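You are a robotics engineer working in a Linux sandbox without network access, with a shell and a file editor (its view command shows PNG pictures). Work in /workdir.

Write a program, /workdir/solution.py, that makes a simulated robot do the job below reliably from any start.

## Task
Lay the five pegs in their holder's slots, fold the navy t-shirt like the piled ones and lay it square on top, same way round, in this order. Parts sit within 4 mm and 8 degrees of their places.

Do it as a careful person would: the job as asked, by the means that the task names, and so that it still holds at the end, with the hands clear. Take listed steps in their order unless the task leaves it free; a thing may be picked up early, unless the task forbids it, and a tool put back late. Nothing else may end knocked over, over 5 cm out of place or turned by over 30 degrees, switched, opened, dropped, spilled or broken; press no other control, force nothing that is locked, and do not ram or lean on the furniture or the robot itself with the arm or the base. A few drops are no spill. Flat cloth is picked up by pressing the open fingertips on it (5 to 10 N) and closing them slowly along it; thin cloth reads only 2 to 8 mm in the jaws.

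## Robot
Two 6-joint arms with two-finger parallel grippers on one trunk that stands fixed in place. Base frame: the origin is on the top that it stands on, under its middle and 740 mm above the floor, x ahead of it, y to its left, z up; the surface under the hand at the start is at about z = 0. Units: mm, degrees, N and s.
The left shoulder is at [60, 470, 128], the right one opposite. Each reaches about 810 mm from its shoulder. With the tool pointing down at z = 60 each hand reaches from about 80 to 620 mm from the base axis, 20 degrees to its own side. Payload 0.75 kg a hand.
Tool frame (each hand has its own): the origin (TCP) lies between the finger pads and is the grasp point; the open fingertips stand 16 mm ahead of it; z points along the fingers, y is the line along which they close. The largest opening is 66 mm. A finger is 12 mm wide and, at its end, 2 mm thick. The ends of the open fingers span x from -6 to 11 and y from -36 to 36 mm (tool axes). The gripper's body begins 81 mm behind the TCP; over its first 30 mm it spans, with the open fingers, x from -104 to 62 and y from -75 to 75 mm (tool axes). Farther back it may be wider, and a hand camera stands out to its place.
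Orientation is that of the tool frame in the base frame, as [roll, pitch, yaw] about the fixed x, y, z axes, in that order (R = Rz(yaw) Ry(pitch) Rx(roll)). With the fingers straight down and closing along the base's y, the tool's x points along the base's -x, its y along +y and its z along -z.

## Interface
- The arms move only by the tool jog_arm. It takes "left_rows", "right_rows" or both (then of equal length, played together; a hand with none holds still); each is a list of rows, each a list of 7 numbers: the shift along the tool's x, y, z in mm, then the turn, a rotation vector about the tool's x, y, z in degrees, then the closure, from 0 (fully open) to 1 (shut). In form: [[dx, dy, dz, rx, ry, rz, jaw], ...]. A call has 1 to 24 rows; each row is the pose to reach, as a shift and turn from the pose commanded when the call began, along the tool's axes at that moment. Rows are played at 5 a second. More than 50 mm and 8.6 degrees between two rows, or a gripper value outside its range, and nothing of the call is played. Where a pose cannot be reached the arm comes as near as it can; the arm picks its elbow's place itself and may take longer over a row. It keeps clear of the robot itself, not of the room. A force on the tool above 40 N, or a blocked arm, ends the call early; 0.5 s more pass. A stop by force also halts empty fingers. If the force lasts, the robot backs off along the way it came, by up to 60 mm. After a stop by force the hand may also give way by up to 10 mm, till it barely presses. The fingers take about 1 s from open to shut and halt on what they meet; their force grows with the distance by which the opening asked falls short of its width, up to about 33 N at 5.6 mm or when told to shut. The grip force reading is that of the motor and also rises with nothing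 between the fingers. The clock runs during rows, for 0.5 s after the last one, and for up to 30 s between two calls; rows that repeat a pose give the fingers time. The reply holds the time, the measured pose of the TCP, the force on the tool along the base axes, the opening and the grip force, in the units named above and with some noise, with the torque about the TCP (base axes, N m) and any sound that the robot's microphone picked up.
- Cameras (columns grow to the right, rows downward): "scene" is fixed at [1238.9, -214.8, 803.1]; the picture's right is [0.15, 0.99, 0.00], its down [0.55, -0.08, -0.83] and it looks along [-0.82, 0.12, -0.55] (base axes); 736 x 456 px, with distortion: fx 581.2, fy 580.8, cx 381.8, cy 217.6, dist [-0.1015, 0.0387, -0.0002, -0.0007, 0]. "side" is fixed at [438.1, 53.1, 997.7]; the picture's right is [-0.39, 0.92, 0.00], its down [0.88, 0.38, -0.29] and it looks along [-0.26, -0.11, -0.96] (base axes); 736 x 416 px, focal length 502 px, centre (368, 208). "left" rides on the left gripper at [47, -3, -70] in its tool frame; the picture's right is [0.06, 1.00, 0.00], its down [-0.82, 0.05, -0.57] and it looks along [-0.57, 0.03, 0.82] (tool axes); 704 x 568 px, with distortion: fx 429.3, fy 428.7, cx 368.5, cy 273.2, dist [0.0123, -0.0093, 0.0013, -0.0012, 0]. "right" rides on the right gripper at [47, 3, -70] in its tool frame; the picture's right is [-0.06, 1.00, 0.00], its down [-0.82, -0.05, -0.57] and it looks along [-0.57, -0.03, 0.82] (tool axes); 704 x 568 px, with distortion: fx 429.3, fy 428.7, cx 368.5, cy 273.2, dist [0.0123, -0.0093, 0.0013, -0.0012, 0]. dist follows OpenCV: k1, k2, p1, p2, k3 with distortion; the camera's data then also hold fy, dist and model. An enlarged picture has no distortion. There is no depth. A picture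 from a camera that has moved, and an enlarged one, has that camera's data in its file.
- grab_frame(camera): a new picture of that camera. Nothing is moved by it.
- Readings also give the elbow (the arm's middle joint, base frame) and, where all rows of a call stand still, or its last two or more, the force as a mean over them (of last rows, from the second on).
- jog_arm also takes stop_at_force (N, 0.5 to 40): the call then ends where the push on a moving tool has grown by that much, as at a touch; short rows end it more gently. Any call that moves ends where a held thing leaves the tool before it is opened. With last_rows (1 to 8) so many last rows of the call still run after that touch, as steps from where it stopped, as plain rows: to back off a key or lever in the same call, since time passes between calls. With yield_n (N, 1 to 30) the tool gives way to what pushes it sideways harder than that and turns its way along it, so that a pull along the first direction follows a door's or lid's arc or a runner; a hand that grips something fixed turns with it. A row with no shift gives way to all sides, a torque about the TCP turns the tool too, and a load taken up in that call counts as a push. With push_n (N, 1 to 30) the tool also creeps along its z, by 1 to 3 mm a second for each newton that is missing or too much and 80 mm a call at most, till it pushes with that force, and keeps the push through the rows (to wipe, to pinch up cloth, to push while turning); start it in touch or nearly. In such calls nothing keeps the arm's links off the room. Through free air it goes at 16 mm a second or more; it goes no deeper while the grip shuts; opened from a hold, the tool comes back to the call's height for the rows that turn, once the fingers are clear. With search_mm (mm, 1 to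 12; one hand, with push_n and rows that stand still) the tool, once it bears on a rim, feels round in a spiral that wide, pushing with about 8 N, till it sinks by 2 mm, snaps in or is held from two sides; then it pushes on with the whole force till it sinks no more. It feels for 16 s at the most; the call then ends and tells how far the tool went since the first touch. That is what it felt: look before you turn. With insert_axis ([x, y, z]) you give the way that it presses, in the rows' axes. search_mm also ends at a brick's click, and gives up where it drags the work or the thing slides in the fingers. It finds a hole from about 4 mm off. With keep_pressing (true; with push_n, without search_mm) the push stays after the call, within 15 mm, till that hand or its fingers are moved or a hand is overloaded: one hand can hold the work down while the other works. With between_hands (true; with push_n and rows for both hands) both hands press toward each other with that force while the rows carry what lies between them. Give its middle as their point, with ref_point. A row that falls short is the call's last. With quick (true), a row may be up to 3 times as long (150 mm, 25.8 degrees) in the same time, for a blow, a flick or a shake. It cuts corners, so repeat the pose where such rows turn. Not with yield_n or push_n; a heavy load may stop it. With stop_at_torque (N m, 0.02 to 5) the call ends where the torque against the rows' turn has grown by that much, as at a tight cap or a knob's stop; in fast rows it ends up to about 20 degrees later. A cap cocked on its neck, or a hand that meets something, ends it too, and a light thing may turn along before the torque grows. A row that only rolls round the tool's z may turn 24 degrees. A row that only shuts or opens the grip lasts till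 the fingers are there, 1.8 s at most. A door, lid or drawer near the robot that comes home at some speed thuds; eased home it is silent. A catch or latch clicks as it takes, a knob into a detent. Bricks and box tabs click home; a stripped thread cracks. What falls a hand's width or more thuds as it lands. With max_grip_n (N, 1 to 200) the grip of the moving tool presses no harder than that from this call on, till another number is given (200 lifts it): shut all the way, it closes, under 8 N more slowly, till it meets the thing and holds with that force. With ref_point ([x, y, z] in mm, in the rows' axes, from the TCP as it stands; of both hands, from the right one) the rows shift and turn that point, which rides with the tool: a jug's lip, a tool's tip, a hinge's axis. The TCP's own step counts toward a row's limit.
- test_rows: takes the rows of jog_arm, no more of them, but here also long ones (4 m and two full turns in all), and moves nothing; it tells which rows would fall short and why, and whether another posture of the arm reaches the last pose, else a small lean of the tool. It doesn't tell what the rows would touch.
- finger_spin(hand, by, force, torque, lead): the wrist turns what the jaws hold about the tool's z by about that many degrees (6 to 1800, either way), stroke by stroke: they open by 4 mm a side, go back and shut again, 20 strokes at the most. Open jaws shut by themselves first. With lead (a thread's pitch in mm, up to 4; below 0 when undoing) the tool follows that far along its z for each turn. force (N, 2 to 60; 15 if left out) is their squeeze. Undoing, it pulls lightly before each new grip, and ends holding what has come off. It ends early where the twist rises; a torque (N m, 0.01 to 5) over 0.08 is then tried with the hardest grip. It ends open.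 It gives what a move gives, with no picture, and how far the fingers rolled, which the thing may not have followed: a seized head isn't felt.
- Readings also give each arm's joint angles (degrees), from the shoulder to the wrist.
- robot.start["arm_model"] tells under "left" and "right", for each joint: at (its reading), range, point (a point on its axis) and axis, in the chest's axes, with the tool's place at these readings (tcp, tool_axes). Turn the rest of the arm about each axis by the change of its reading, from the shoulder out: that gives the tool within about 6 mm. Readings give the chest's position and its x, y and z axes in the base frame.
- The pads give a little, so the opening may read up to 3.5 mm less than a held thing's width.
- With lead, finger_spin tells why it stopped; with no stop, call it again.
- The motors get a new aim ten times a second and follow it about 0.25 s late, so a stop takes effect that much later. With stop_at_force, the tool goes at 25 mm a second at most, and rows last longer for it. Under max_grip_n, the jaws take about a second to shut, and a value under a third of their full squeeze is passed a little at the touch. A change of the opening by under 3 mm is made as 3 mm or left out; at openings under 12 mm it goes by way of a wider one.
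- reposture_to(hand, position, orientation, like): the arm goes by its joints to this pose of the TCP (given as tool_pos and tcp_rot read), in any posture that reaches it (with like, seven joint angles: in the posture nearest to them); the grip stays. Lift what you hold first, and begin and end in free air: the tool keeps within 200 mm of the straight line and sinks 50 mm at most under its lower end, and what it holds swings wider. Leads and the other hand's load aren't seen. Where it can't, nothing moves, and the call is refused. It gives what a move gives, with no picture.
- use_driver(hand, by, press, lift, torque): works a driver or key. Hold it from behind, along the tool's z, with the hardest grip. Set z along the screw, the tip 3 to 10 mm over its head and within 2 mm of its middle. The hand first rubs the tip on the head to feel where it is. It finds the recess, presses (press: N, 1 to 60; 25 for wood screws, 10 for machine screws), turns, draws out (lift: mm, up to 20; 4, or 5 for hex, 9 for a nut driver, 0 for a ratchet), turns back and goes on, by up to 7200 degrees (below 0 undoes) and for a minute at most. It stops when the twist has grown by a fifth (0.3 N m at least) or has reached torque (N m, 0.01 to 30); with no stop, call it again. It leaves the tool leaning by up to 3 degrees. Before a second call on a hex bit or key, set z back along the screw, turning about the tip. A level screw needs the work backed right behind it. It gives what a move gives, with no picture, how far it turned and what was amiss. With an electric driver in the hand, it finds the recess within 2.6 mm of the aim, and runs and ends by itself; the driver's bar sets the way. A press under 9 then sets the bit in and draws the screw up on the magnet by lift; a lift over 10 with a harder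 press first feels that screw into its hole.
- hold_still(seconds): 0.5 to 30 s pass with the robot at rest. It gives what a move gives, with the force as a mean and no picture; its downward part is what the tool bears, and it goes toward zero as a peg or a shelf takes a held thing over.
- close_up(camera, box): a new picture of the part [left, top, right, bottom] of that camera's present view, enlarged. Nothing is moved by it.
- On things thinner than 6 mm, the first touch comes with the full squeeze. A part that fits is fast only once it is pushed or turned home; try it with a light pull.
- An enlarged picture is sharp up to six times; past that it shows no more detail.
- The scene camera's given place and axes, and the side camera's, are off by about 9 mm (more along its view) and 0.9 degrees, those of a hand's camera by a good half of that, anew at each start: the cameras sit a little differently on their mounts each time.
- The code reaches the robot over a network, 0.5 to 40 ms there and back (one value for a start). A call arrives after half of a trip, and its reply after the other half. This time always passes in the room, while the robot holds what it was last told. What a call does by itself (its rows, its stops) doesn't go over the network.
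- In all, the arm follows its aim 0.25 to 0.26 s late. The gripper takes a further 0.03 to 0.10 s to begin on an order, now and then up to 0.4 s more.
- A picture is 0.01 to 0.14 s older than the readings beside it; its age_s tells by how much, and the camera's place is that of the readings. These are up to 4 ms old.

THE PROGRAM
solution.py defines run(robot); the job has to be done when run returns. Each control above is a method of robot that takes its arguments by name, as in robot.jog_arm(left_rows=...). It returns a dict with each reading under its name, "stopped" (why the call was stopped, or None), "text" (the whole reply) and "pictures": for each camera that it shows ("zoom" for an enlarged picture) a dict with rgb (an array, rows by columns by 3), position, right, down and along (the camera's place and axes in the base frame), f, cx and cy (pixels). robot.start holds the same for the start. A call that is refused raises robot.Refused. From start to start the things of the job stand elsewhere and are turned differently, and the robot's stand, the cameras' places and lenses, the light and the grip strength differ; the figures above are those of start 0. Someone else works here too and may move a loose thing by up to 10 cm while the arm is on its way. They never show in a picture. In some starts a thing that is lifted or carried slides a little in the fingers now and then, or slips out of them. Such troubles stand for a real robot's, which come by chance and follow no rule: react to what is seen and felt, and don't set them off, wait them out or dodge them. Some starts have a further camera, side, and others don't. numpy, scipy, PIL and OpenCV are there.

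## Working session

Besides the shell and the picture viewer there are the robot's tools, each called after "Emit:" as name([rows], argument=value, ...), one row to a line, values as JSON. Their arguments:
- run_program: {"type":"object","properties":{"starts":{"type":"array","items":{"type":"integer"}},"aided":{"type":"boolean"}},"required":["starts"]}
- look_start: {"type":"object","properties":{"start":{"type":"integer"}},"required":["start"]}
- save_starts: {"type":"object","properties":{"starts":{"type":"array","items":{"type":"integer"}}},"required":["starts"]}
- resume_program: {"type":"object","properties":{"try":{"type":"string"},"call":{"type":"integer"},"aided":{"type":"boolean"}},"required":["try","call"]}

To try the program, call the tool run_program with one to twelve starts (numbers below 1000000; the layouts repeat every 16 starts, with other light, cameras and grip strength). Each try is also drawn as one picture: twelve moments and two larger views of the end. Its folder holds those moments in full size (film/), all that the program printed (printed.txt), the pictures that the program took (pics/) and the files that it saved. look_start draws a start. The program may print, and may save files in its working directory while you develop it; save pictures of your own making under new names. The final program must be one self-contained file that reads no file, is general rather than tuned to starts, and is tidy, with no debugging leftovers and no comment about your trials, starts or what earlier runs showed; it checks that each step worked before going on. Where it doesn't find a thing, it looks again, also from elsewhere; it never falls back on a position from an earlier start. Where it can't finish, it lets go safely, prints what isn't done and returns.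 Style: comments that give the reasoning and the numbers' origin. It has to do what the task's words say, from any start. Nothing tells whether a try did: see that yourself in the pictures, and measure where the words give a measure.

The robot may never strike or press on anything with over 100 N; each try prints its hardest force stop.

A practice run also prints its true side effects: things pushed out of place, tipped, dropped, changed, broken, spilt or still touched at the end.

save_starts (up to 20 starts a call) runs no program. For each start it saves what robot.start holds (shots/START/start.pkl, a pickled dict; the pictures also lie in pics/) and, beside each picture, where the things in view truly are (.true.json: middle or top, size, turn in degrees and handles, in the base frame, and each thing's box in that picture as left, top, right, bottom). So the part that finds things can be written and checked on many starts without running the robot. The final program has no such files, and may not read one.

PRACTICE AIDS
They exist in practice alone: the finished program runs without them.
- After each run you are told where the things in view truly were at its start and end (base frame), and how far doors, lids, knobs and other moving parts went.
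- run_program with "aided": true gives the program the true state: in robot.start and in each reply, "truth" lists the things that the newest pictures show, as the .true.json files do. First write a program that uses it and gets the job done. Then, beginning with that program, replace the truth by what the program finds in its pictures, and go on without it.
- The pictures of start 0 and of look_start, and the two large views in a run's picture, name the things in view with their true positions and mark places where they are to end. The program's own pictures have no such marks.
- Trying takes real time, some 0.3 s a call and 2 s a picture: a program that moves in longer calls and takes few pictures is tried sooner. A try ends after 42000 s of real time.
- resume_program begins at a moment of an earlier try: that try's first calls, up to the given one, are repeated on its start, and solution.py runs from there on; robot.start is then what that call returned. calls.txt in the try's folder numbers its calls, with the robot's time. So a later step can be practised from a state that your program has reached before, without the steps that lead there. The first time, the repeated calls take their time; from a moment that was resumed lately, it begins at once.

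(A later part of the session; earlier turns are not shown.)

View /workdir/runs/066_start24/film.png

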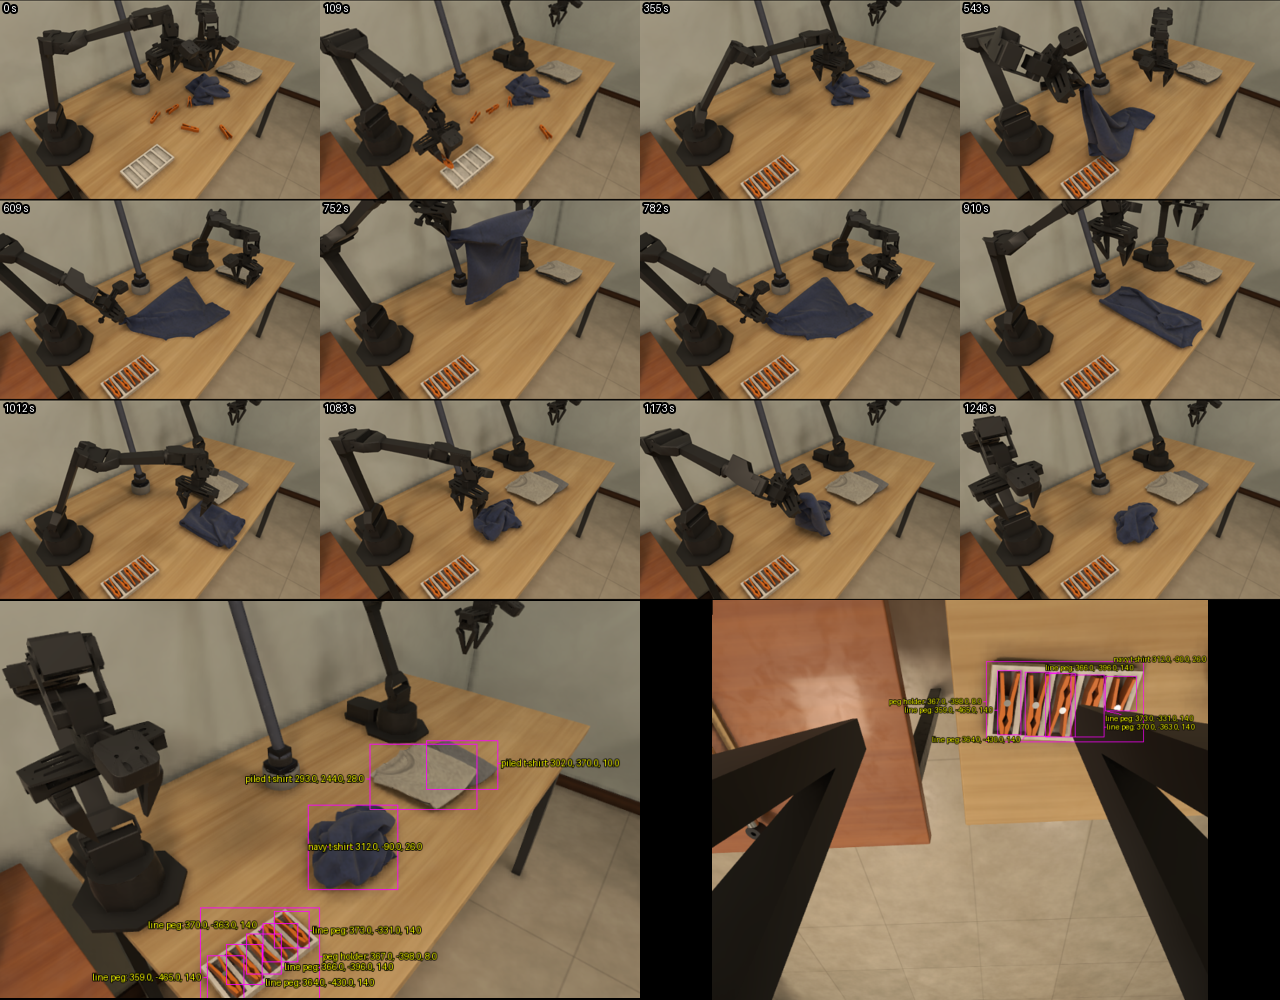

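```bash
cd /workdir && cat src/70_slide.py src/60_cloth_sight.py
```

```text
# ------------------------------------------------------------------- sliding

def number(place):
    """A place or a way on the table as x + iy; a product then turns it."""
    return place[..., 0] + 1j * place[..., 1]


def pair(value):
    return np.stack([np.real(value), np.imag(value)], -1)


class Slider:
    """A firm thing that one hand slides elsewhere for a while, and then back to its place.

    The open fingertips push low on one of its sides. It then moves square to that side,
    and follows them along an arc. Its pose is planned as the complex numbers middle and along.
    """

    NAME = HALF = PUSH_HEIGHT = LEANS = OPENING = None
    GAP = 32.0  # the fingers come down this far from the side
    # A stroke is one of these ways in the thing's own axes, bends (per mm) and lengths.
    WAYS, BENDS, LENGTHS = np.ix_([1, 1j, -1, -1j], np.radians(np.linspace(-0.3, 0.3, 11)),
                                  np.arange(0, 420, 14.0))
    # The feet of the pole and of the arms, as middle and radius.
    FEET = (((0, 0), 45), (SHOULDERS["left"][:2], 110), (SHOULDERS["right"][:2], 110))

    def __init__(self, cell, arm, table):
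        self.cell, self.hands, self.arm, self.table = cell, cell.hands, arm, table
        self.pose = self.home = None
        feet = np.min([np.linalg.norm(Chart.PLACES - middle, axis=-1) - radius
                       for middle, radius in self.FEET], axis=0)
        self.room = np.minimum(feet, Chart.depth(table)) - 10  # what each cell has to spare

    def locate(self):
        raise NotImplementedError

    def corners(self, middle, along):
        """Far left, near left, near right and far right, on the last axis."""
        own = number(self.HALF * [(1, 1), (-1, 1), (-1, -1), (1, -1)])
        return np.expand_dims(middle, -1) + np.multiply.outer(along, own)

    @staticmethod
    def numbers(pose):
        return number(pose[:, 3]), number(pose[:, 0])

    def slide(self, shortfall, cloth=None):
        """Push until shortfall(corners), a distance from what is wanted, is under 12 mm.

        cloth is a mask to keep off; it is given on the way out, and not on the way back.
        Returns the shortfall that is left.
        """
        for strokes_left in range(6, -1, -1):
            self.locate()
            left = shortfall(self.corners(*self.numbers(self.pose)))
            log("  slide", self.NAME, self.pose[:2, 3], round(yaw_of(self.pose), 1), round(left), truth_of(self))  #dev
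            stroke = strokes_left and left > 12 and self.best_stroke(shortfall, cloth)
            if not stroke:
                return left
            if self.home is None:
                self.home = self.pose
            self.push(*stroke)

    def slide_home(self):
        """True if it is well within the 50 mm and 30 degrees that the task allows."""
        if self.home is None:
            return True
        home = self.corners(*self.numbers(self.home))
        self.slide(lambda corners: np.abs(corners - home).mean(-1) - 4)
        off = inverse(self.home) @ self.pose
        return norm(off[:2, 3]) < 38 and abs(yaw_of(off)) < 22

    def strokes(self, middle, along):
        """Where all strokes take it from some poses, with the fingertips' place and way."""
        turns = self.BENDS * self.LENGTHS
        start = np.multiply.outer(along, self.WAYS)
        middle = (np.expand_dims(middle, (-1, -2, -3))
                  + start * self.LENGTHS * np.sinc(turns / 2 / np.pi) * np.exp(0.5j * turns))
        way = start * np.exp(1j * turns)
        # The table's friction resists a turn at the mean radius, 0.55 of that of the corners.
        offset = self.BENDS * (0.55 * norm(self.HALF)) ** 2
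        tip = middle - way * (np.abs(pair(self.WAYS)) @ self.HALF + 1j * offset)
        return middle, way / self.WAYS, tip, way

    def hand_fits(self, tip, way):
        """The hand reaches there, and its camera keeps off the arm's foot and the pole."""
        shoulder, camera = number(self.arm.shoulder), tip - 65 * way
        return ((abs(camera - shoulder) < 570) & (np.minimum(abs(tip), abs(camera)) > 75)
                & (np.minimum(abs(tip - shoulder), abs(camera - shoulder)) > 195))

    def best_stroke(self, shortfall, cloth):
        """The first of the two strokes that do most good, as (way, bend, length) indices."""
        off_cloth = np.full(self.room.shape, 1e3) if cloth is None else -Chart.depth(cloth) - 35

        def spare(middle, along):
            corners = self.corners(middle, along)
            outline = np.linspace(corners, np.roll(corners, 1, -1), 4, endpoint=False)
            return Chart.values(np.minimum(self.room, off_cloth), pair(outline)).min((0, -1))

        def costs(middle, along, tip, way):
            start = tip - self.GAP * way
            free = (spare(middle, along) >= least) & self.hand_fits(tip, way)
            free &= (self.hand_fits(start, way) & (Chart.values(off_cloth, pair(start)) > 0))[..., :1]
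            free = np.logical_and.accumulate(free, -1)
            if cloth is not None:  # on the way out, only what can be undone from the other side
                free &= self.hand_fits(2 * middle - start, -way)
            effort = 8 + self.LENGTHS * (0.05 + 8 * np.abs(self.BENDS))
            return np.where(self.LENGTHS == 0, 0, np.where(free, effort, np.inf))

        # Where the thing stands or has stood in a margin, it may go on doing so.
        least = min(0, *(spare(*self.numbers(pose)) - 2
                         for pose in (self.pose, self.home if cloth is None else self.pose)))
        first = self.strokes(*self.numbers(self.pose))
        total = costs(*first)
        moved = np.isfinite(total) & (self.LENGTHS > 0)
        second = self.strokes(first[0][moved], first[1][moved])
        rest = costs(*second) + np.maximum(shortfall(self.corners(*second[:2])), 0)
        total[moved] += rest.min((1, 2, 3), initial=np.inf)
        total[..., 0] = shortfall(self.corners(*self.numbers(self.pose)))
        best = np.unravel_index(total.argmin(), total.shape)
        return best if best[2] else None

    def pushing(self, tip, way, roll):
        """The step for the fingertips at a place, leaning the way they push if they can."""
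        tip, yaw = at_height(pair(tip), self.PUSH_HEIGHT), heading(pair(way)) + roll
        lean = next((lean for lean in self.LEANS
                     if self.arm.reaches(tool_pose(tip, yaw, lean * pair(way)))), 0)
        return step(tip, yaw, lean * pair(way), self.OPENING)

    def push(self, side, bend, length):
        middle, along, tips, ways = (values[side, bend, :length + 1]
                                     for values in self.strokes(*self.numbers(self.pose)))
        log("  stroke", side, pair(middle[-1]), round(heading(pair(along[-1]))))  #dev
        # The wrist cannot roll a full half turn, so toward its shoulder the hand pushes backward.
        arm = self.arm
        roll = 180 * (np.abs(np.angle(ways / (tips - number(arm.shoulder)), deg=True)).max() > 150)
        start = self.pushing(tips[0] - self.GAP * ways[0], ways[0], roll)
        self.hands.go(arm, self.cell.rise_step(arm, 150), dict(start, tip=start["tip"] + (0, 0, 140)),
                      step(start["tip"] + (0, 0, 45)), stride=46)
        self.hands.go(arm, start, stop_at_force=20)
        back = 0
        if norm(arm.tip - start["tip"]) < 15:  # or else it has come down on something
            self.hands.settle(arm, 2, tries=2, axes=np.eye(3)[2:])  # too low, they dig in
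            # In a long push they creep up a rounded side; easing off every 70 mm undoes that.
            order = [index - ease for index in range(length + 1)
                     for ease in ((0, 1, 1, 0) if index % 5 == 0 and 0 < index < length else (0,))]
            self.hands.go(arm, *(self.pushing(tips[index], ways[index], roll) for index in order))
            self.pose, back = flat(pair(middle[-1]), heading(pair(along[-1]))), 25 * ways[-1]
        clear = at_height(arm.aim["tip"][:2] - pair(back), arm.aim["tip"][2] + 10)
        self.hands.go(arm, step(clear), step(at_height(clear, 150)))


class Holder(Slider):
    NAME, HALF, PUSH_HEIGHT, LEANS, OPENING = "holder", HOLDER_SIZE / 2, 8.5, (12, 25), 54.0

    def __init__(self, cell, table, pose):
        super().__init__(cell, cell.right, table)
        self.pose = pose

    def locate(self):
        for distance in (200, 300, 380):
            pose_step = vantage(self.arm, self.pose[:2, 3], distance)
            view = self.cell.view_from(self.arm, pose_step or self.cell.rest_step(self.arm))
            found = find_holder(view, self.pose)
            if found:
                turn = wrap(yaw_of(found[0]) - yaw_of(self.pose), 180)
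                self.pose = flat(found[0][:2, 3], yaw_of(self.pose) + turn)
                return
        raise Setback("the holder is not to be seen")


class Pile(Slider):
    """Pushed by its lowest shirt; the fingers lean so that they keep off those above."""

    NAME, HALF, PUSH_HEIGHT, LEANS, OPENING = "pile", np.array([122, 107.0]), 8.5, (30, 22, 12), 66.0
    TOP = 41.0
    SIDE_LOOKS = ((350, 500), (350, 700), (350, 280))

    def __init__(self, cell, table):
        super().__init__(cell, cell.left, table)
        self.cover = None  # the outline that it has with the navy shirt on it

    def look(self, places, covered):
        """From over these places: the mask of the pile's top, and the places on its edge."""
        views = []
        for place in places:
            # Seen along its length it fits between the fingers.
            turn = 0 if self.pose is None else wrap(yaw_of(self.pose) - self.arm.bearing(place), 90)
            pose_step = vantage(self.arm, place, 330, turn) or self.cell.rest_step(self.arm)
            views.append(self.cell.view_from(self.arm, pose_step))
        # Its rounded edges show 9 mm below its top; the navy shirt adds 30 mm.
        chart = Chart(views, self.TOP - 9 + 30 * covered)
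        top = main_part((chart.grey | chart.navy & covered) & self.table)
        return top, chart.edge(top, chart.wood | chart.navy & (not covered)), chart

    def locate(self):
        """Look from where it was, or from elsewhere, until it is in the middle of a view."""
        covered = self.cover is not None
        for place in ([] if self.pose is None else [self.pose[:2, 3]]) + list(self.SIDE_LOOKS):
            for _ in range(3):
                top, edge, _ = self.look([place], covered)
                if top.sum() * Chart.CELL ** 2 < 6000:  # an eighth of it
                    break
                middle = Chart.PLACES[top].mean(0)
                if len(edge) > 80 and norm(middle - place) < 70:
                    pose, misses = fit_outline(edge, self.cover if covered else PILE_OUTLINE,
                                               [flat(middle, yaw) for yaw in (-30, 0, 30)])
                    log("  pile", pose[:2, 3], round(yaw_of(pose), 1), np.percentile(misses, [50, 80, 95]))  #dev
                    if np.median(misses) < 12:
                        self.pose = pose
                        return
                place = middle
        raise Setback("the pile is not to be seen")

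    def learn_cover(self):
        """Learn its outline with the navy shirt on it. Returns that shirt's edge, in own axes."""
        _, edge, chart = self.look(placed(self.pose, [(-50, 0), (50, 0)]), True)
        navy_edge = chart.edge(chart.shirt, chart.known)
        if min(len(edge), len(navy_edge)) < 80:
            raise Setback("the shirt is not to be seen on the pile")
        self.cover = cv2.convexHull(within(self.pose, edge).astype(np.float32))[:, 0]
        return within(self.pose, navy_edge)
# ------------------------------------------------------------- finding cloth

def mirrored(half):
    """The polygon that is symmetric about its x axis and has this half."""
    return np.array(half + [(x, -y) for x, y in reversed(half)], float)


# Both as measured in the hand camera. The flat shirt's origin is midway between the corners
# of its neck, with the hem toward -x; the pile's is its middle, with the collar toward -x.
SHIRT_OUTLINE = mirrored([(-11, 20), (0, 56), (-24, 100), (-52, 165), (-113, 263), (-194, 215),
                          (-194, 176), (-483, 175)])
PILE_OUTLINE = mirrored([(112, 94), (0, 102), (-88, 103), (-113, 92)])


def off_outline(places, corners):
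    """How far each place lies from the nearest side of a polygon."""
    sides = np.roll(corners, -1, axis=0) - corners
    offsets = places[:, None] - corners
    along = np.clip((offsets * sides).sum(-1) / (sides ** 2).sum(-1), 0, 1)
    return np.linalg.norm(offsets - along[..., None] * sides, axis=-1).min(1)


def fit_outline(edge, corners, guesses):
    """The level pose that lays a polygon on the edge points, and how far off each of them is."""
    def misses(place):
        return off_outline(within(flat(place, place[2]), edge), corners)
    fits = [least_squares(misses, [*guess[:2, 3], yaw_of(guess)], loss="soft_l1", f_scale=3,
                          x_scale=(1, 1, 0.4), max_nfev=40) for guess in guesses]
    best = min(fits, key=lambda fit: fit.cost)
    return flat(best.x, best.x[2]), best.fun


def bulge(edge, way):
    """How far an outline sticks out beyond the straight line of its side toward a heading."""
    out, along = within(flat((0, 0), way), edge).T
    corners = (along < along.min() + 20) | (along > along.max() - 20)
    side = (out > out.max() - 40) & ~corners
    if side.sum() < 10:
        return np.inf
    return (out - np.polyval(np.polyfit(along[side], out[side], 1), along))[side].max()


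def utmost(places, way):
    """The middle of the tip that lies farthest along a heading."""
    along = places @ toward(way)
    nearby = np.linalg.norm(places - places[along.argmax()], axis=1) < 25
    return places[nearby & (along > along.max() - 4)].mean(0)


def neckline(view, collar):
    """By what share the darker half of a shirt's front neckline is darker than its sides.

    The front is cut out some 55 mm deep and 108 wide; the back has no such line.
    """
    shade = blurred(np.log(view.smooth[..., 2]), 0.6 * view.pixels_per_mm(collar[:3, 3]))
    across, darkest = np.linspace(-0.85, 0.85, 34), 0.0
    for depth, x, y in itertools.product(range(48, 67, 3), range(-10, 11, 2), range(-10, 11, 2)):
        arc = np.column_stack([x - depth * (1 - across ** 2) ** 0.75, y + 54 * across])
        normals = np.gradient(arc, axis=0)[:, ::-1] * (1, -1)
        normals /= np.linalg.norm(normals, axis=1, keepdims=True)
        lines = at_height(arc + np.multiply.outer((-4, 0, 4), normals), 0)
        inside, line, outside = view.sample(shade, carry(collar, lines))
        valley = np.minimum(inside, outside) - line
        darkest = max(darkest, np.median(valley.reshape(2, -1), axis=1).max())
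    return darkest


def solid(mask, radius=2):
    """The mask without specks and thin streaks."""
    return cv2.morphologyEx(mask.astype(np.uint8), cv2.MORPH_OPEN, disc(radius)) > 0


def main_part(mask, weights=1.0):
    """The connected part of a mask that weighs most."""
    _, labels = cv2.connectedComponents(solid(mask).astype(np.uint8))
    totals = np.bincount(labels.ravel(), (weights * (labels > 0)).ravel())
    return (labels == totals.argmax()) & (labels > 0)


class Chart:
    """The level z of a plane (the table's unless given), each cell from its best view.

    The best view is the one that looks at the cell most squarely and from nearest.
    """

    CELL = 2.0
    PLACES = np.stack(np.meshgrid(np.arange(30, 680, CELL), np.arange(-640, 820, CELL),
                                  indexing="ij"), -1)

    def __init__(self, views, z=4.0, plane=np.eye(4)):
        points = carry(plane, at_height(self.PLACES, z))
        best, layers = np.zeros(points.shape[:2]), np.zeros(points.shape[:2] + (4,))
        for view in views:
            rays = points - view.pose[:3, 3]
            merit = ((rays @ plane[:3, 2]) ** 2 / np.linalg.norm(rays, axis=-1) ** 3
                     * (view.sample(view.clear, points) > 0.99))
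            shown = np.dstack([view.navy, view.grey, view.wood, np.log(view.smooth[..., 2])])
            layers[merit > best] = view.sample(shown, points)[merit > best]
            best = np.maximum(best, merit)
        self.known = best > 0
        self.navy, self.grey, self.wood = np.moveaxis(layers[..., :3] > 0.5, -1, 0)
        self.shade = layers[..., 3]
        # Deep folds are too dark for any colour, and would cut the shirt in parts. A part
        # that hangs in the air is charted large and far off, and so counts for little.
        self.shirt = main_part(self.navy | ~self.known & ~solid(~self.navy, 5), best)
        log_chart(self, views, points)  #dev

    @classmethod
    def values(cls, layer, places):
        """A layer's values at some places."""
        cells = (np.asarray(places, float) - cls.PLACES[0, 0]) / cls.CELL
        return map_coordinates(np.asarray(layer, float), np.moveaxis(cells, -1, 0), order=1,
                               mode="nearest")

    @classmethod
    def depth(cls, mask):
        """How far each cell lies inside a mask; below zero outside it."""
        inside, outside = (cv2.distanceTransform(part.astype(np.uint8), cv2.DIST_L2, 5)
                           for part in (mask, ~mask))
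        return cls.CELL * np.clip(inside - outside, -1e3, 1e3)

    def edge(self, mask, ground):
        """Places along the mask's outer edge where ground is seen beside it."""
        contours, _ = cv2.findContours(mask.astype(np.uint8), cv2.RETR_EXTERNAL,
                                       cv2.CHAIN_APPROX_NONE)
        columns, rows = np.concatenate([np.zeros((0, 1, 2), int), *contours])[::2, 0].T
        seen = grown(ground & ~grown(mask, 1), 4)[rows, columns]
        return self.PLACES[rows[seen], columns[seen]]

    def table(self):
        """The mask of the table top, from its front and right edges; the others are far off."""
        wood = solid(self.wood, 5)
        if wood.sum() < 1000:
            raise Setback("the table is not to be seen")
        x, y = np.moveaxis(self.PLACES, -1, 0)
        # Wooden furniture beside the table, and what stands on it, spoil some of the lines.
        front = np.median((x * wood).max(0)[wood.any(0)])
        right = np.percentile((y * wood).min(1)[wood.any(1)], 65)
        # Beyond the right arm's foot, what looks like this table may be the next one.
        return (x < front) & (y > max(right, SHOULDERS["right"][1] - 55))

    def cloth(self):
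        """The places that the shirt covers."""
        if self.shirt.sum() < 100:
            raise Setback("the shirt is not to be seen")
        return self.PLACES[self.shirt]

    def grip_near(self, corner, yaw, opening):
        """The place and yaw nearest to a corner that have both fingertips on the cloth."""
        depth = self.depth(self.shirt | ~self.known)
        places = self.cloth()
        best = (np.inf, corner, yaw)
        for turn in range(-20, 21, 10):
            fingertips = placed(flat((0, 0), yaw + turn),
                                list(itertools.product((-5, 5), (-opening / 2, opening / 2))))
            firm = self.values(depth, places[:, None] + fingertips).min(1) > 5
            costs = np.where(firm, np.linalg.norm(places - corner, axis=1) + abs(turn) / 10, np.inf)
            if costs.min() < best[0]:
                best = (costs.min(), places[costs.argmin()], yaw + turn)
        return best[1:]
```

```bash
cd /workdir && awk '/DONE half/{f=1} f{print} /DONE bad/{if(f)exit}' runs/066_start24/log.txt | cut -c1-220 | head -120
```

```text
==== DONE half t 928.3 w 6263
friction [1.6 6.  5.  1.8 1.1 3.2] [-0.1 -1.6 -1.   0.2  0.6  0.4]
SAVED half2 after call 579
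    t=932.1 w=6266 #580 n=14 r tip=[ 269.3 -496.7  302.8] miss=[-0.7  3.3  2.8] F=[ 2.6 -0.2  2. ] w=65.8
    t=935.7 w=6269 #581 n=15 l tip=[232.6 551.7 313.6] miss=[ 0.2 -3.1  1.5] F=[ 0.2 -0.3  0.6] w=65.5
    pic 582 left
  pile [333.1 528.2] -7.5 [1.2 2.8 4.9]
  slide pile [333.1 528.2] -7.5 220 TRUE (330,520,-6) (322,534,-9)
  stroke 3 [302.1 292.2] -7
    t=940.9 w=6274 #583 n=18 l tip=[352.8 666.3  57.2] miss=[1.6 0.3 3.7] F=[1.  0.6 1.8] w=65.5
    t=943.2 w=6276 #584 n=2 l tip=[349.4 666.6  11.1] miss=[-1.8  0.6  2.6] F=[1.5 0.  2.1] w=65.5
    t=944.0 w=6276 #585 n=1 l tip=[349.8 664.8   7.8] miss=[-1.3 -1.1 -0.7] F=[-2.6 -1.9  1.5] w=65.5
    t=949.3 w=6285 #586 n=24 l tip=[334.9 448.7  22.9] miss=[13.5  8.8 14.4] F=[ 0.7  8.9 29.4] w=64.5
    t=950.5 w=6287 #587 n=3 l tip=[332.  411.3  24.3] miss=[16.  13.1 15.8] F=[ 1.9 13.7 24.4] w=65.3
    t=952.0 w=6289 #588 n=5 l tip=[318.6 422.6 149.9] miss=[-0.6 -0.4 -0.1] F=[-1.   1.1 -2. ] w=65.5
    t=956.0 w=6292 #589 n=17 l tip=[166.8 300.7 296.7] miss=[-0.6 -1.6 -3.4] F=[ 0.4  1.  -3.1] w=65.5
    pic 590 left
  pile [327.6 317.1] -6.3 [ 8.5 37.2 74.7]
  slide pile [327.6 317.1] -6.3 31 TRUE (327,292,4) (306,404,3)
  stroke 3 [323.7 289.4] -10
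    t=960.7 w=6296 #591 n=18 l tip=[360.1 451.7  51.7] miss=[ 0.6 -1.7 -1.8] F=[1.  0.  0.9] w=65.5
    t=963.3 w=6298 #592 n=2 l tip=[359.8 453.6  21.2] miss=[ 0.3  0.2 12.7] F=[ 2.7 -0.4  2.2] w=65.5 !! stopped in row 2 (left hand): the force on the tool changed by as much as was asked; the commanded pose now lies on
    t=964.4 w=6300 #593 n=3 l tip=[368.  402.2  22.2] miss=[ 9.8 10.1 13.7] F=[-3.7 11.2 25. ] w=66.0
    t=966.0 w=6301 #594 n=5 l tip=[359.2 416.  157.2] miss=[-3.2 -0.7  7.2] F=[-0.4 -0.9 -1.6] w=65.5
    t=969.9 w=6304 #595 n=17 l tip=[176.1 313.2 292.9] miss=[-1.2 -1.3 -0.8] F=[ 0.5 -0.9 -0.8] w=65.5
    pic 596 left
  pile [298.6 301.8] -3.0 [17.  44.9 66.1]
    t=971.5 w=6305 #597 n=4 l tip=[177.4 312.8 307.2] miss=[-2.5 -1.5  1. ] F=[-0.9  0.5 -2.3] w=65.5
    pic 598 left
  pile [300.7 308.9] -2.1 [14.7 46.9 59.1]
    t=973.0 w=6307 #599 n=4 l tip=[179.  317.6 310.4] miss=[-2.5 -1.6  4. ] F=[-1.3  0.2  0.5] w=65.5
    pic 600 left
  pile [301.8 312.6] -2.5 [14.9 50.6 58.2]
    t=975.4 w=6309 #601 n=8 l tip=[251.3 526.2 316.2] miss=[ 0.2 -3.8  3.7] F=[-0.5 -1.3 -2.4] w=65.5
    pic 602 left
    t=977.0 w=6311 #603 n=5 l tip=[269.8 498.4 307.3] miss=[-0.2 -1.6  7.3] F=[1.3 0.6 3. ] w=65.5
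    pic 604 left
    t=979.1 w=6313 #605 n=7 l tip=[216.2 348.4 306. ] miss=[-0.1 -1.1 -1. ] F=[-0.6  0.9 -2.9] w=65.5
    pic 606 left
  pile [303.  327.3] -0.2 [13.4 46.2 62.9]
    t=983.1 w=6317 #607 n=16 l tip=[324.6 551.3 296.7] miss=[-0.4 -2.3  3. ] F=[-1.1  0.4 -1.1] w=65.5
    pic 608 left
    t=987.0 w=6321 #609 n=16 l tip=[202.9 303.7 292.5] miss=[-0.8 -1.3 -1.2] F=[ 0.8  0.5 -1.6] w=65.5
    pic 610 left
  pile [299.7 300.3] -2.5 [15.3 42.8 67.2]
    t=988.5 w=6322 #611 n=4 l tip=[178.2 312.1 305.4] miss=[-1.4 -1.8 -0.8] F=[ 1.2  0.4 -3.2] w=65.5
    pic 612 left
  pile [301.4 311.4] -2.9 [14.9 49.6 57.1]
    t=990.0 w=6324 #613 n=4 l tip=[178.1 317.5 309.6] miss=[-3.1 -2.   3.3] F=[-0.4  0.7  1. ] w=65.5
    pic 614 left
  pile [301.1 311.7] -2.5 [14.7 50.  57.4]
PRINT Shirt: the pile is not to be seen
    t=992.4 w=6327 #615 n=7 l tip=[177.  321.1 381. ] miss=[-4.1  1.6  4.7] F=[-0.7  0.1 -3. ] w=44.2
    t=994.1 w=6328 #616 n=6 l tip=[271.9 498.8 303.7] miss=[ 1.9 -1.2  3.7] F=[0.6 0.5 1.3] w=65.8
    t=996.1 w=6330 #617 n=6 r tip=[ 272.8 -497.5  369. ] miss=[ 2.8  2.5 -1. ] F=[-1.3  0.3 -3.1] w=44.5
    t=997.2 w=6331 #618 n=3 r tip=[ 270.9 -497.3  303.6] miss=[0.9 2.7 3.6] F=[1.2 0.1 2.5] w=65.8
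    t=1001.0 w=6333 #619 n=16 l tip=[331.5 224.3 360.8] miss=[-3.5 -0.7  0.8] F=[-2.   1.7 -4.1] w=65.8
    t=1001.0 w=6333 #619 n=16 r tip=[ 331.9 -221.9  359. ] miss=[-3.1  3.1 -1. ] F=[-3.  -3.4 -5. ] w=65.8
    pic 620 left
    pic 621 right
    pic 622 scene
==== DONE bad t 1001.0 w 6335
```

```bash
cd /workdir && for s in 23 24 25 26; do echo "=== $s"; grep -E "slide pile|stroke|  pile " runs/066_start$s/log.txt | cut -c1-200; done
```

```text
=== 23
  pile [381.5 545.3] -14.1 [1.5 2.7 4.1]
  stroke 2 [ 292.  -352.6] 85
  pile [380.9 544.5] -14.5 [1.5 2.8 5.4]
  slide pile [380.9 544.5] -14.5 237 TRUE (378,543,-13) (370,557,-16)
  stroke 3 [317.9 300.5] -14
  pile [347.  313.1] -7.3 [3.7 7.4 8.9]
  slide pile [347.  313.1] -7.3 35 TRUE (342,306,-6) (338,333,-5)
  stroke 3 [342.6 285.4] -11
  pile [347.4 279.7] -9.9 [3.3 6.9 8.8]
  slide pile [347.4 279.7] -9.9 0 TRUE (342,272,-7) (338,299,-7)
  pile [347.1 278.6] -9.2 [3.7 7.6 9.1]
  slide pile [347.1 278.6] -9.2 143 TRUE (342,272,-7) (338,299,-7)
  stroke 1 [371.6 430.6] -9
  pile [373.2 425.1] -14.4 [1.7 3.4 6.2]
  slide pile [373.2 425.1] -14.4 6 TRUE (369,424,-14) (359,437,-13)
  pile [373.  425.3] -14.4 [1.6 3.5 6.1]
  slide pile [373.  425.3] -14.4 127 TRUE (369,424,-14) (359,437,-13)
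  stroke 3 [338.3 289.7] -14
  pile [351.  295.3] -9.8 [1.3 2.8 4.6]
  slide pile [351.  295.3] -9.8 15 TRUE (347,294,-9) (338,310,-8)
  stroke 3 [348.5 281.5] -11
  pile [350.3 280.8] -10.6 [1.4 2.8 4.7]
  slide pile [350.3 280.8] -10.6 0 TRUE (346,280,-10) (337,296,-9)
  pile [346.3 281.9] -10.4 [3.7 5.8 7.4]
  slide pile [346.3 281.9] -10.4 261 TRUE (346,280,-10) (337,296,-9)
  stroke 1 [394.5 543.5] -10
  pile [405.1 535.9] -15.6 [ 4.  16.9 68.9]
  slide pile [405.1 535.9] -15.6 22 TRUE (399,534,-16) (389,541,-16)
  stroke 2 [378.2 543.5] -16
  pile [384.7 536.9] -12.2 [ 8.3 25.  88.3]
  slide pile [384.7 536.9] -12.2 6 TRUE (377,536,-13) (369,545,-14)
  stroke 0 [ 293.3 -345.5] 85
=== 24
  stroke 1 [ 371.2 -390.3] 175
  pile [333.2 527.3] -6.9 [1.7 3.3 5.5]
  pile [333.1 528.2] -7.5 [1.2 2.8 4.9]
  slide pile [333.1 528.2] -7.5 220 TRUE (330,520,-6) (322,534,-9)
  stroke 3 [302.1 292.2] -7
  pile [327.6 317.1] -6.3 [ 8.5 37.2 74.7]
  slide pile [327.6 317.1] -6.3 31 TRUE (327,292,4) (306,404,3)
  stroke 3 [323.7 289.4] -10
  pile [298.6 301.8] -3.0 [17.  44.9 66.1]
  pile [300.7 308.9] -2.1 [14.7 46.9 59.1]
  pile [301.8 312.6] -2.5 [14.9 50.6 58.2]
  pile [303.  327.3] -0.2 [13.4 46.2 62.9]
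  pile [299.7 300.3] -2.5 [15.3 42.8 67.2]
  pile [301.4 311.4] -2.9 [14.9 49.6 57.1]
  pile [301.1 311.7] -2.5 [14.7 50.  57.4]
  pile [298.7 302.4] -2.4 [18.8 45.4 66.2]
  pile [301.  309.4] -2.6 [14.6 48.  58.2]
  pile [301.5 311.5] -2.5 [14.1 49.7 57.3]
  pile [303.4 329.7] -0.9 [12.5 43.2 65.9]
  pile [299.3 302.9] -2.5 [17.6 46.1 64.8]
  pile [301.1 311.5] -2.7 [15.7 49.9 57. ]
  pile [301.5 312.7] -2.8 [14.7 50.7 57.9]
  pile [298.  300.9] -2.5 [17.2 43.5 67.7]
  pile [301.5 309.9] -2.6 [14.  48.3 56.7]
  pile [300.8 311.6] -2.1 [15.  49.3 57.6]
  pile [303.8 330.4] -0.8 [13.2 42.9 66.6]
  pile [299.7 300.6] -2.1 [15.6 43.1 68. ]
  pile [300.9 310.3] -2.5 [14.7 48.9 56.6]
  pile [301.1 310.9] -2.7 [15.5 49.3 57.2]
  pile [298.6 301.6] -2.4 [18.6 44.8 67. ]
  pile [301.3 312.6] -2.6 [15.1 50.8 58. ]
  pile [300.8 314. ] -2.3 [17.8 50.6 58.4]
  pile [303.6 329. ] -0.4 [12.8 44.5 64.7]
  pile [299.6 301.9] -3.0 [16.1 44.6 65.4]
  pile [301.1 309.6] -2.4 [14.5 47.8 58.3]
  pile [301.5 311.9] -2.7 [14.3 50.1 57.5]
  pile [298.5 300.4] -2.5 [17.2 43.6 68.2]
  pile [300.4 309.5] -3.0 [15.2 48.7 57.3]
  pile [301.1 312.7] -2.2 [16.1 50.3 58.3]
  pile [302.9 327.2] -0.1 [12.6 46.2 62.7]
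  pile [299.2 300.7] -3.1 [18.5 44.2 66.6]
  pile [301.6 311. ] -2.7 [14.2 49.7 56.9]
  pile [300.9 312.5] -2.8 [14.7 50.8 57.5]
=== 25
  stroke 2 [ 409.9 -367. ] 80
  pile [364.4 595.5] -0.1 [1.6 2.9 4.3]
  pile [364.5 595.4] -0.9 [1.4 2.3 3.7]
  slide pile [364.5 595.4] -0.9 312 TRUE (358,594,0) (349,602,-2)
  stroke 3 [319.6 320. ] -18
  pile [326.1 328.8] -11.4 [1.5 2.7 4.9]
  slide pile [326.1 328.8] -11.4 27 TRUE (321,329,-10) (315,345,-12)
  stroke 3 [320.1 301.4] -13
  pile [325.  297.7] -9.4 [1.4 2.5 4.8]
  slide pile [325.  297.7] -9.4 5 TRUE (319,299,-8) (313,312,-10)
  pile [326.3 297.8] -9.7 [2.6 5.1 6.9]
  slide pile [326.3 297.8] -9.7 296 TRUE (319,299,-8) (313,312,-10)
  stroke 1 [349.8 435.8] -10
  pile [349.4 435.3] -14.0 [3.4 6.  9.1]
  slide pile [349.4 435.3] -14.0 159 TRUE (342,436,-13) (335,447,-14)
  stroke 1 [375.4 601.1] -4
  pile [381. 600.] -6.9 [ 5.4 25.  71.6]
  slide pile [381. 600.] -6.9 18 TRUE (369,599,-7) (362,610,-9)
  stroke 2 [367.  601.1] -3
  pile [376.4 600.2] -6.6 [ 5.8 26.3 70.8]
  slide pile [376.4 600.2] -6.6 15 TRUE (364,599,-7) (356,610,-9)
  stroke 2 [362.4 601.3] -2
  pile [367.3 600.2] -8.0 [2.6 4.5 6. ]
  slide pile [367.3 600.2] -8.0 17 TRUE (360,599,-7) (352,610,-9)
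  stroke 3 [365.8 586.3] -4
  pile [367.4 588.3] -2.6 [2.6 4.5 5.9]
  slide pile [367.4 588.3] -2.6 4 TRUE (360,587,-1) (352,593,-3)
  stroke 0 [ 437.5 -235.5] 80
=== 26
  stroke 2 [ 361.2 -376.5] 109
  pile [308.4 624.1] 11.8 [1.5 2.9 5.1]
  pile [308.5 623.8] 11.3 [1.2 2.5 4.9]
  slide pile [308.5 623.8] 11.3 363 TRUE (317,618,12) (303,616,9)
  stroke 3 [315.7 289.6] -9
  pile [344.8 321.1] -1.5 [3.8 8.1 9.9]
  slide pile [344.8 321.1] -1.5 57 TRUE (349,312,1) (340,332,1)
  stroke 3 [340.9 279.3] -9
  pile [341.9 278.2] -7.1 [3.4 6.8 9.8]
  slide pile [341.9 278.2] -7.1 3 TRUE (345,268,-5) (341,292,-5)
  pile [342.6 278.3] -6.8 [ 2.4  6.9 10.8]
  slide pile [342.6 278.3] -6.8 345 TRUE (345,268,-5) (341,292,-5)
  stroke 1 [320.  625.6] 14
  pile [329.1 632.8] 6.9 [ 2.9  7.1 11.6]
  slide pile [329.1 632.8] 6.9 20 TRUE (337,619,8) (323,615,8)
  stroke 2 [301.5 628.2] 12
  pile [307.2 632.4] 8.6 [ 3.4  7.9 13.1]
  slide pile [307.2 632.4] 8.6 7 TRUE (315,619,10) (308,614,9)
  stroke 0 [ 345.6 -328.8] 109
```

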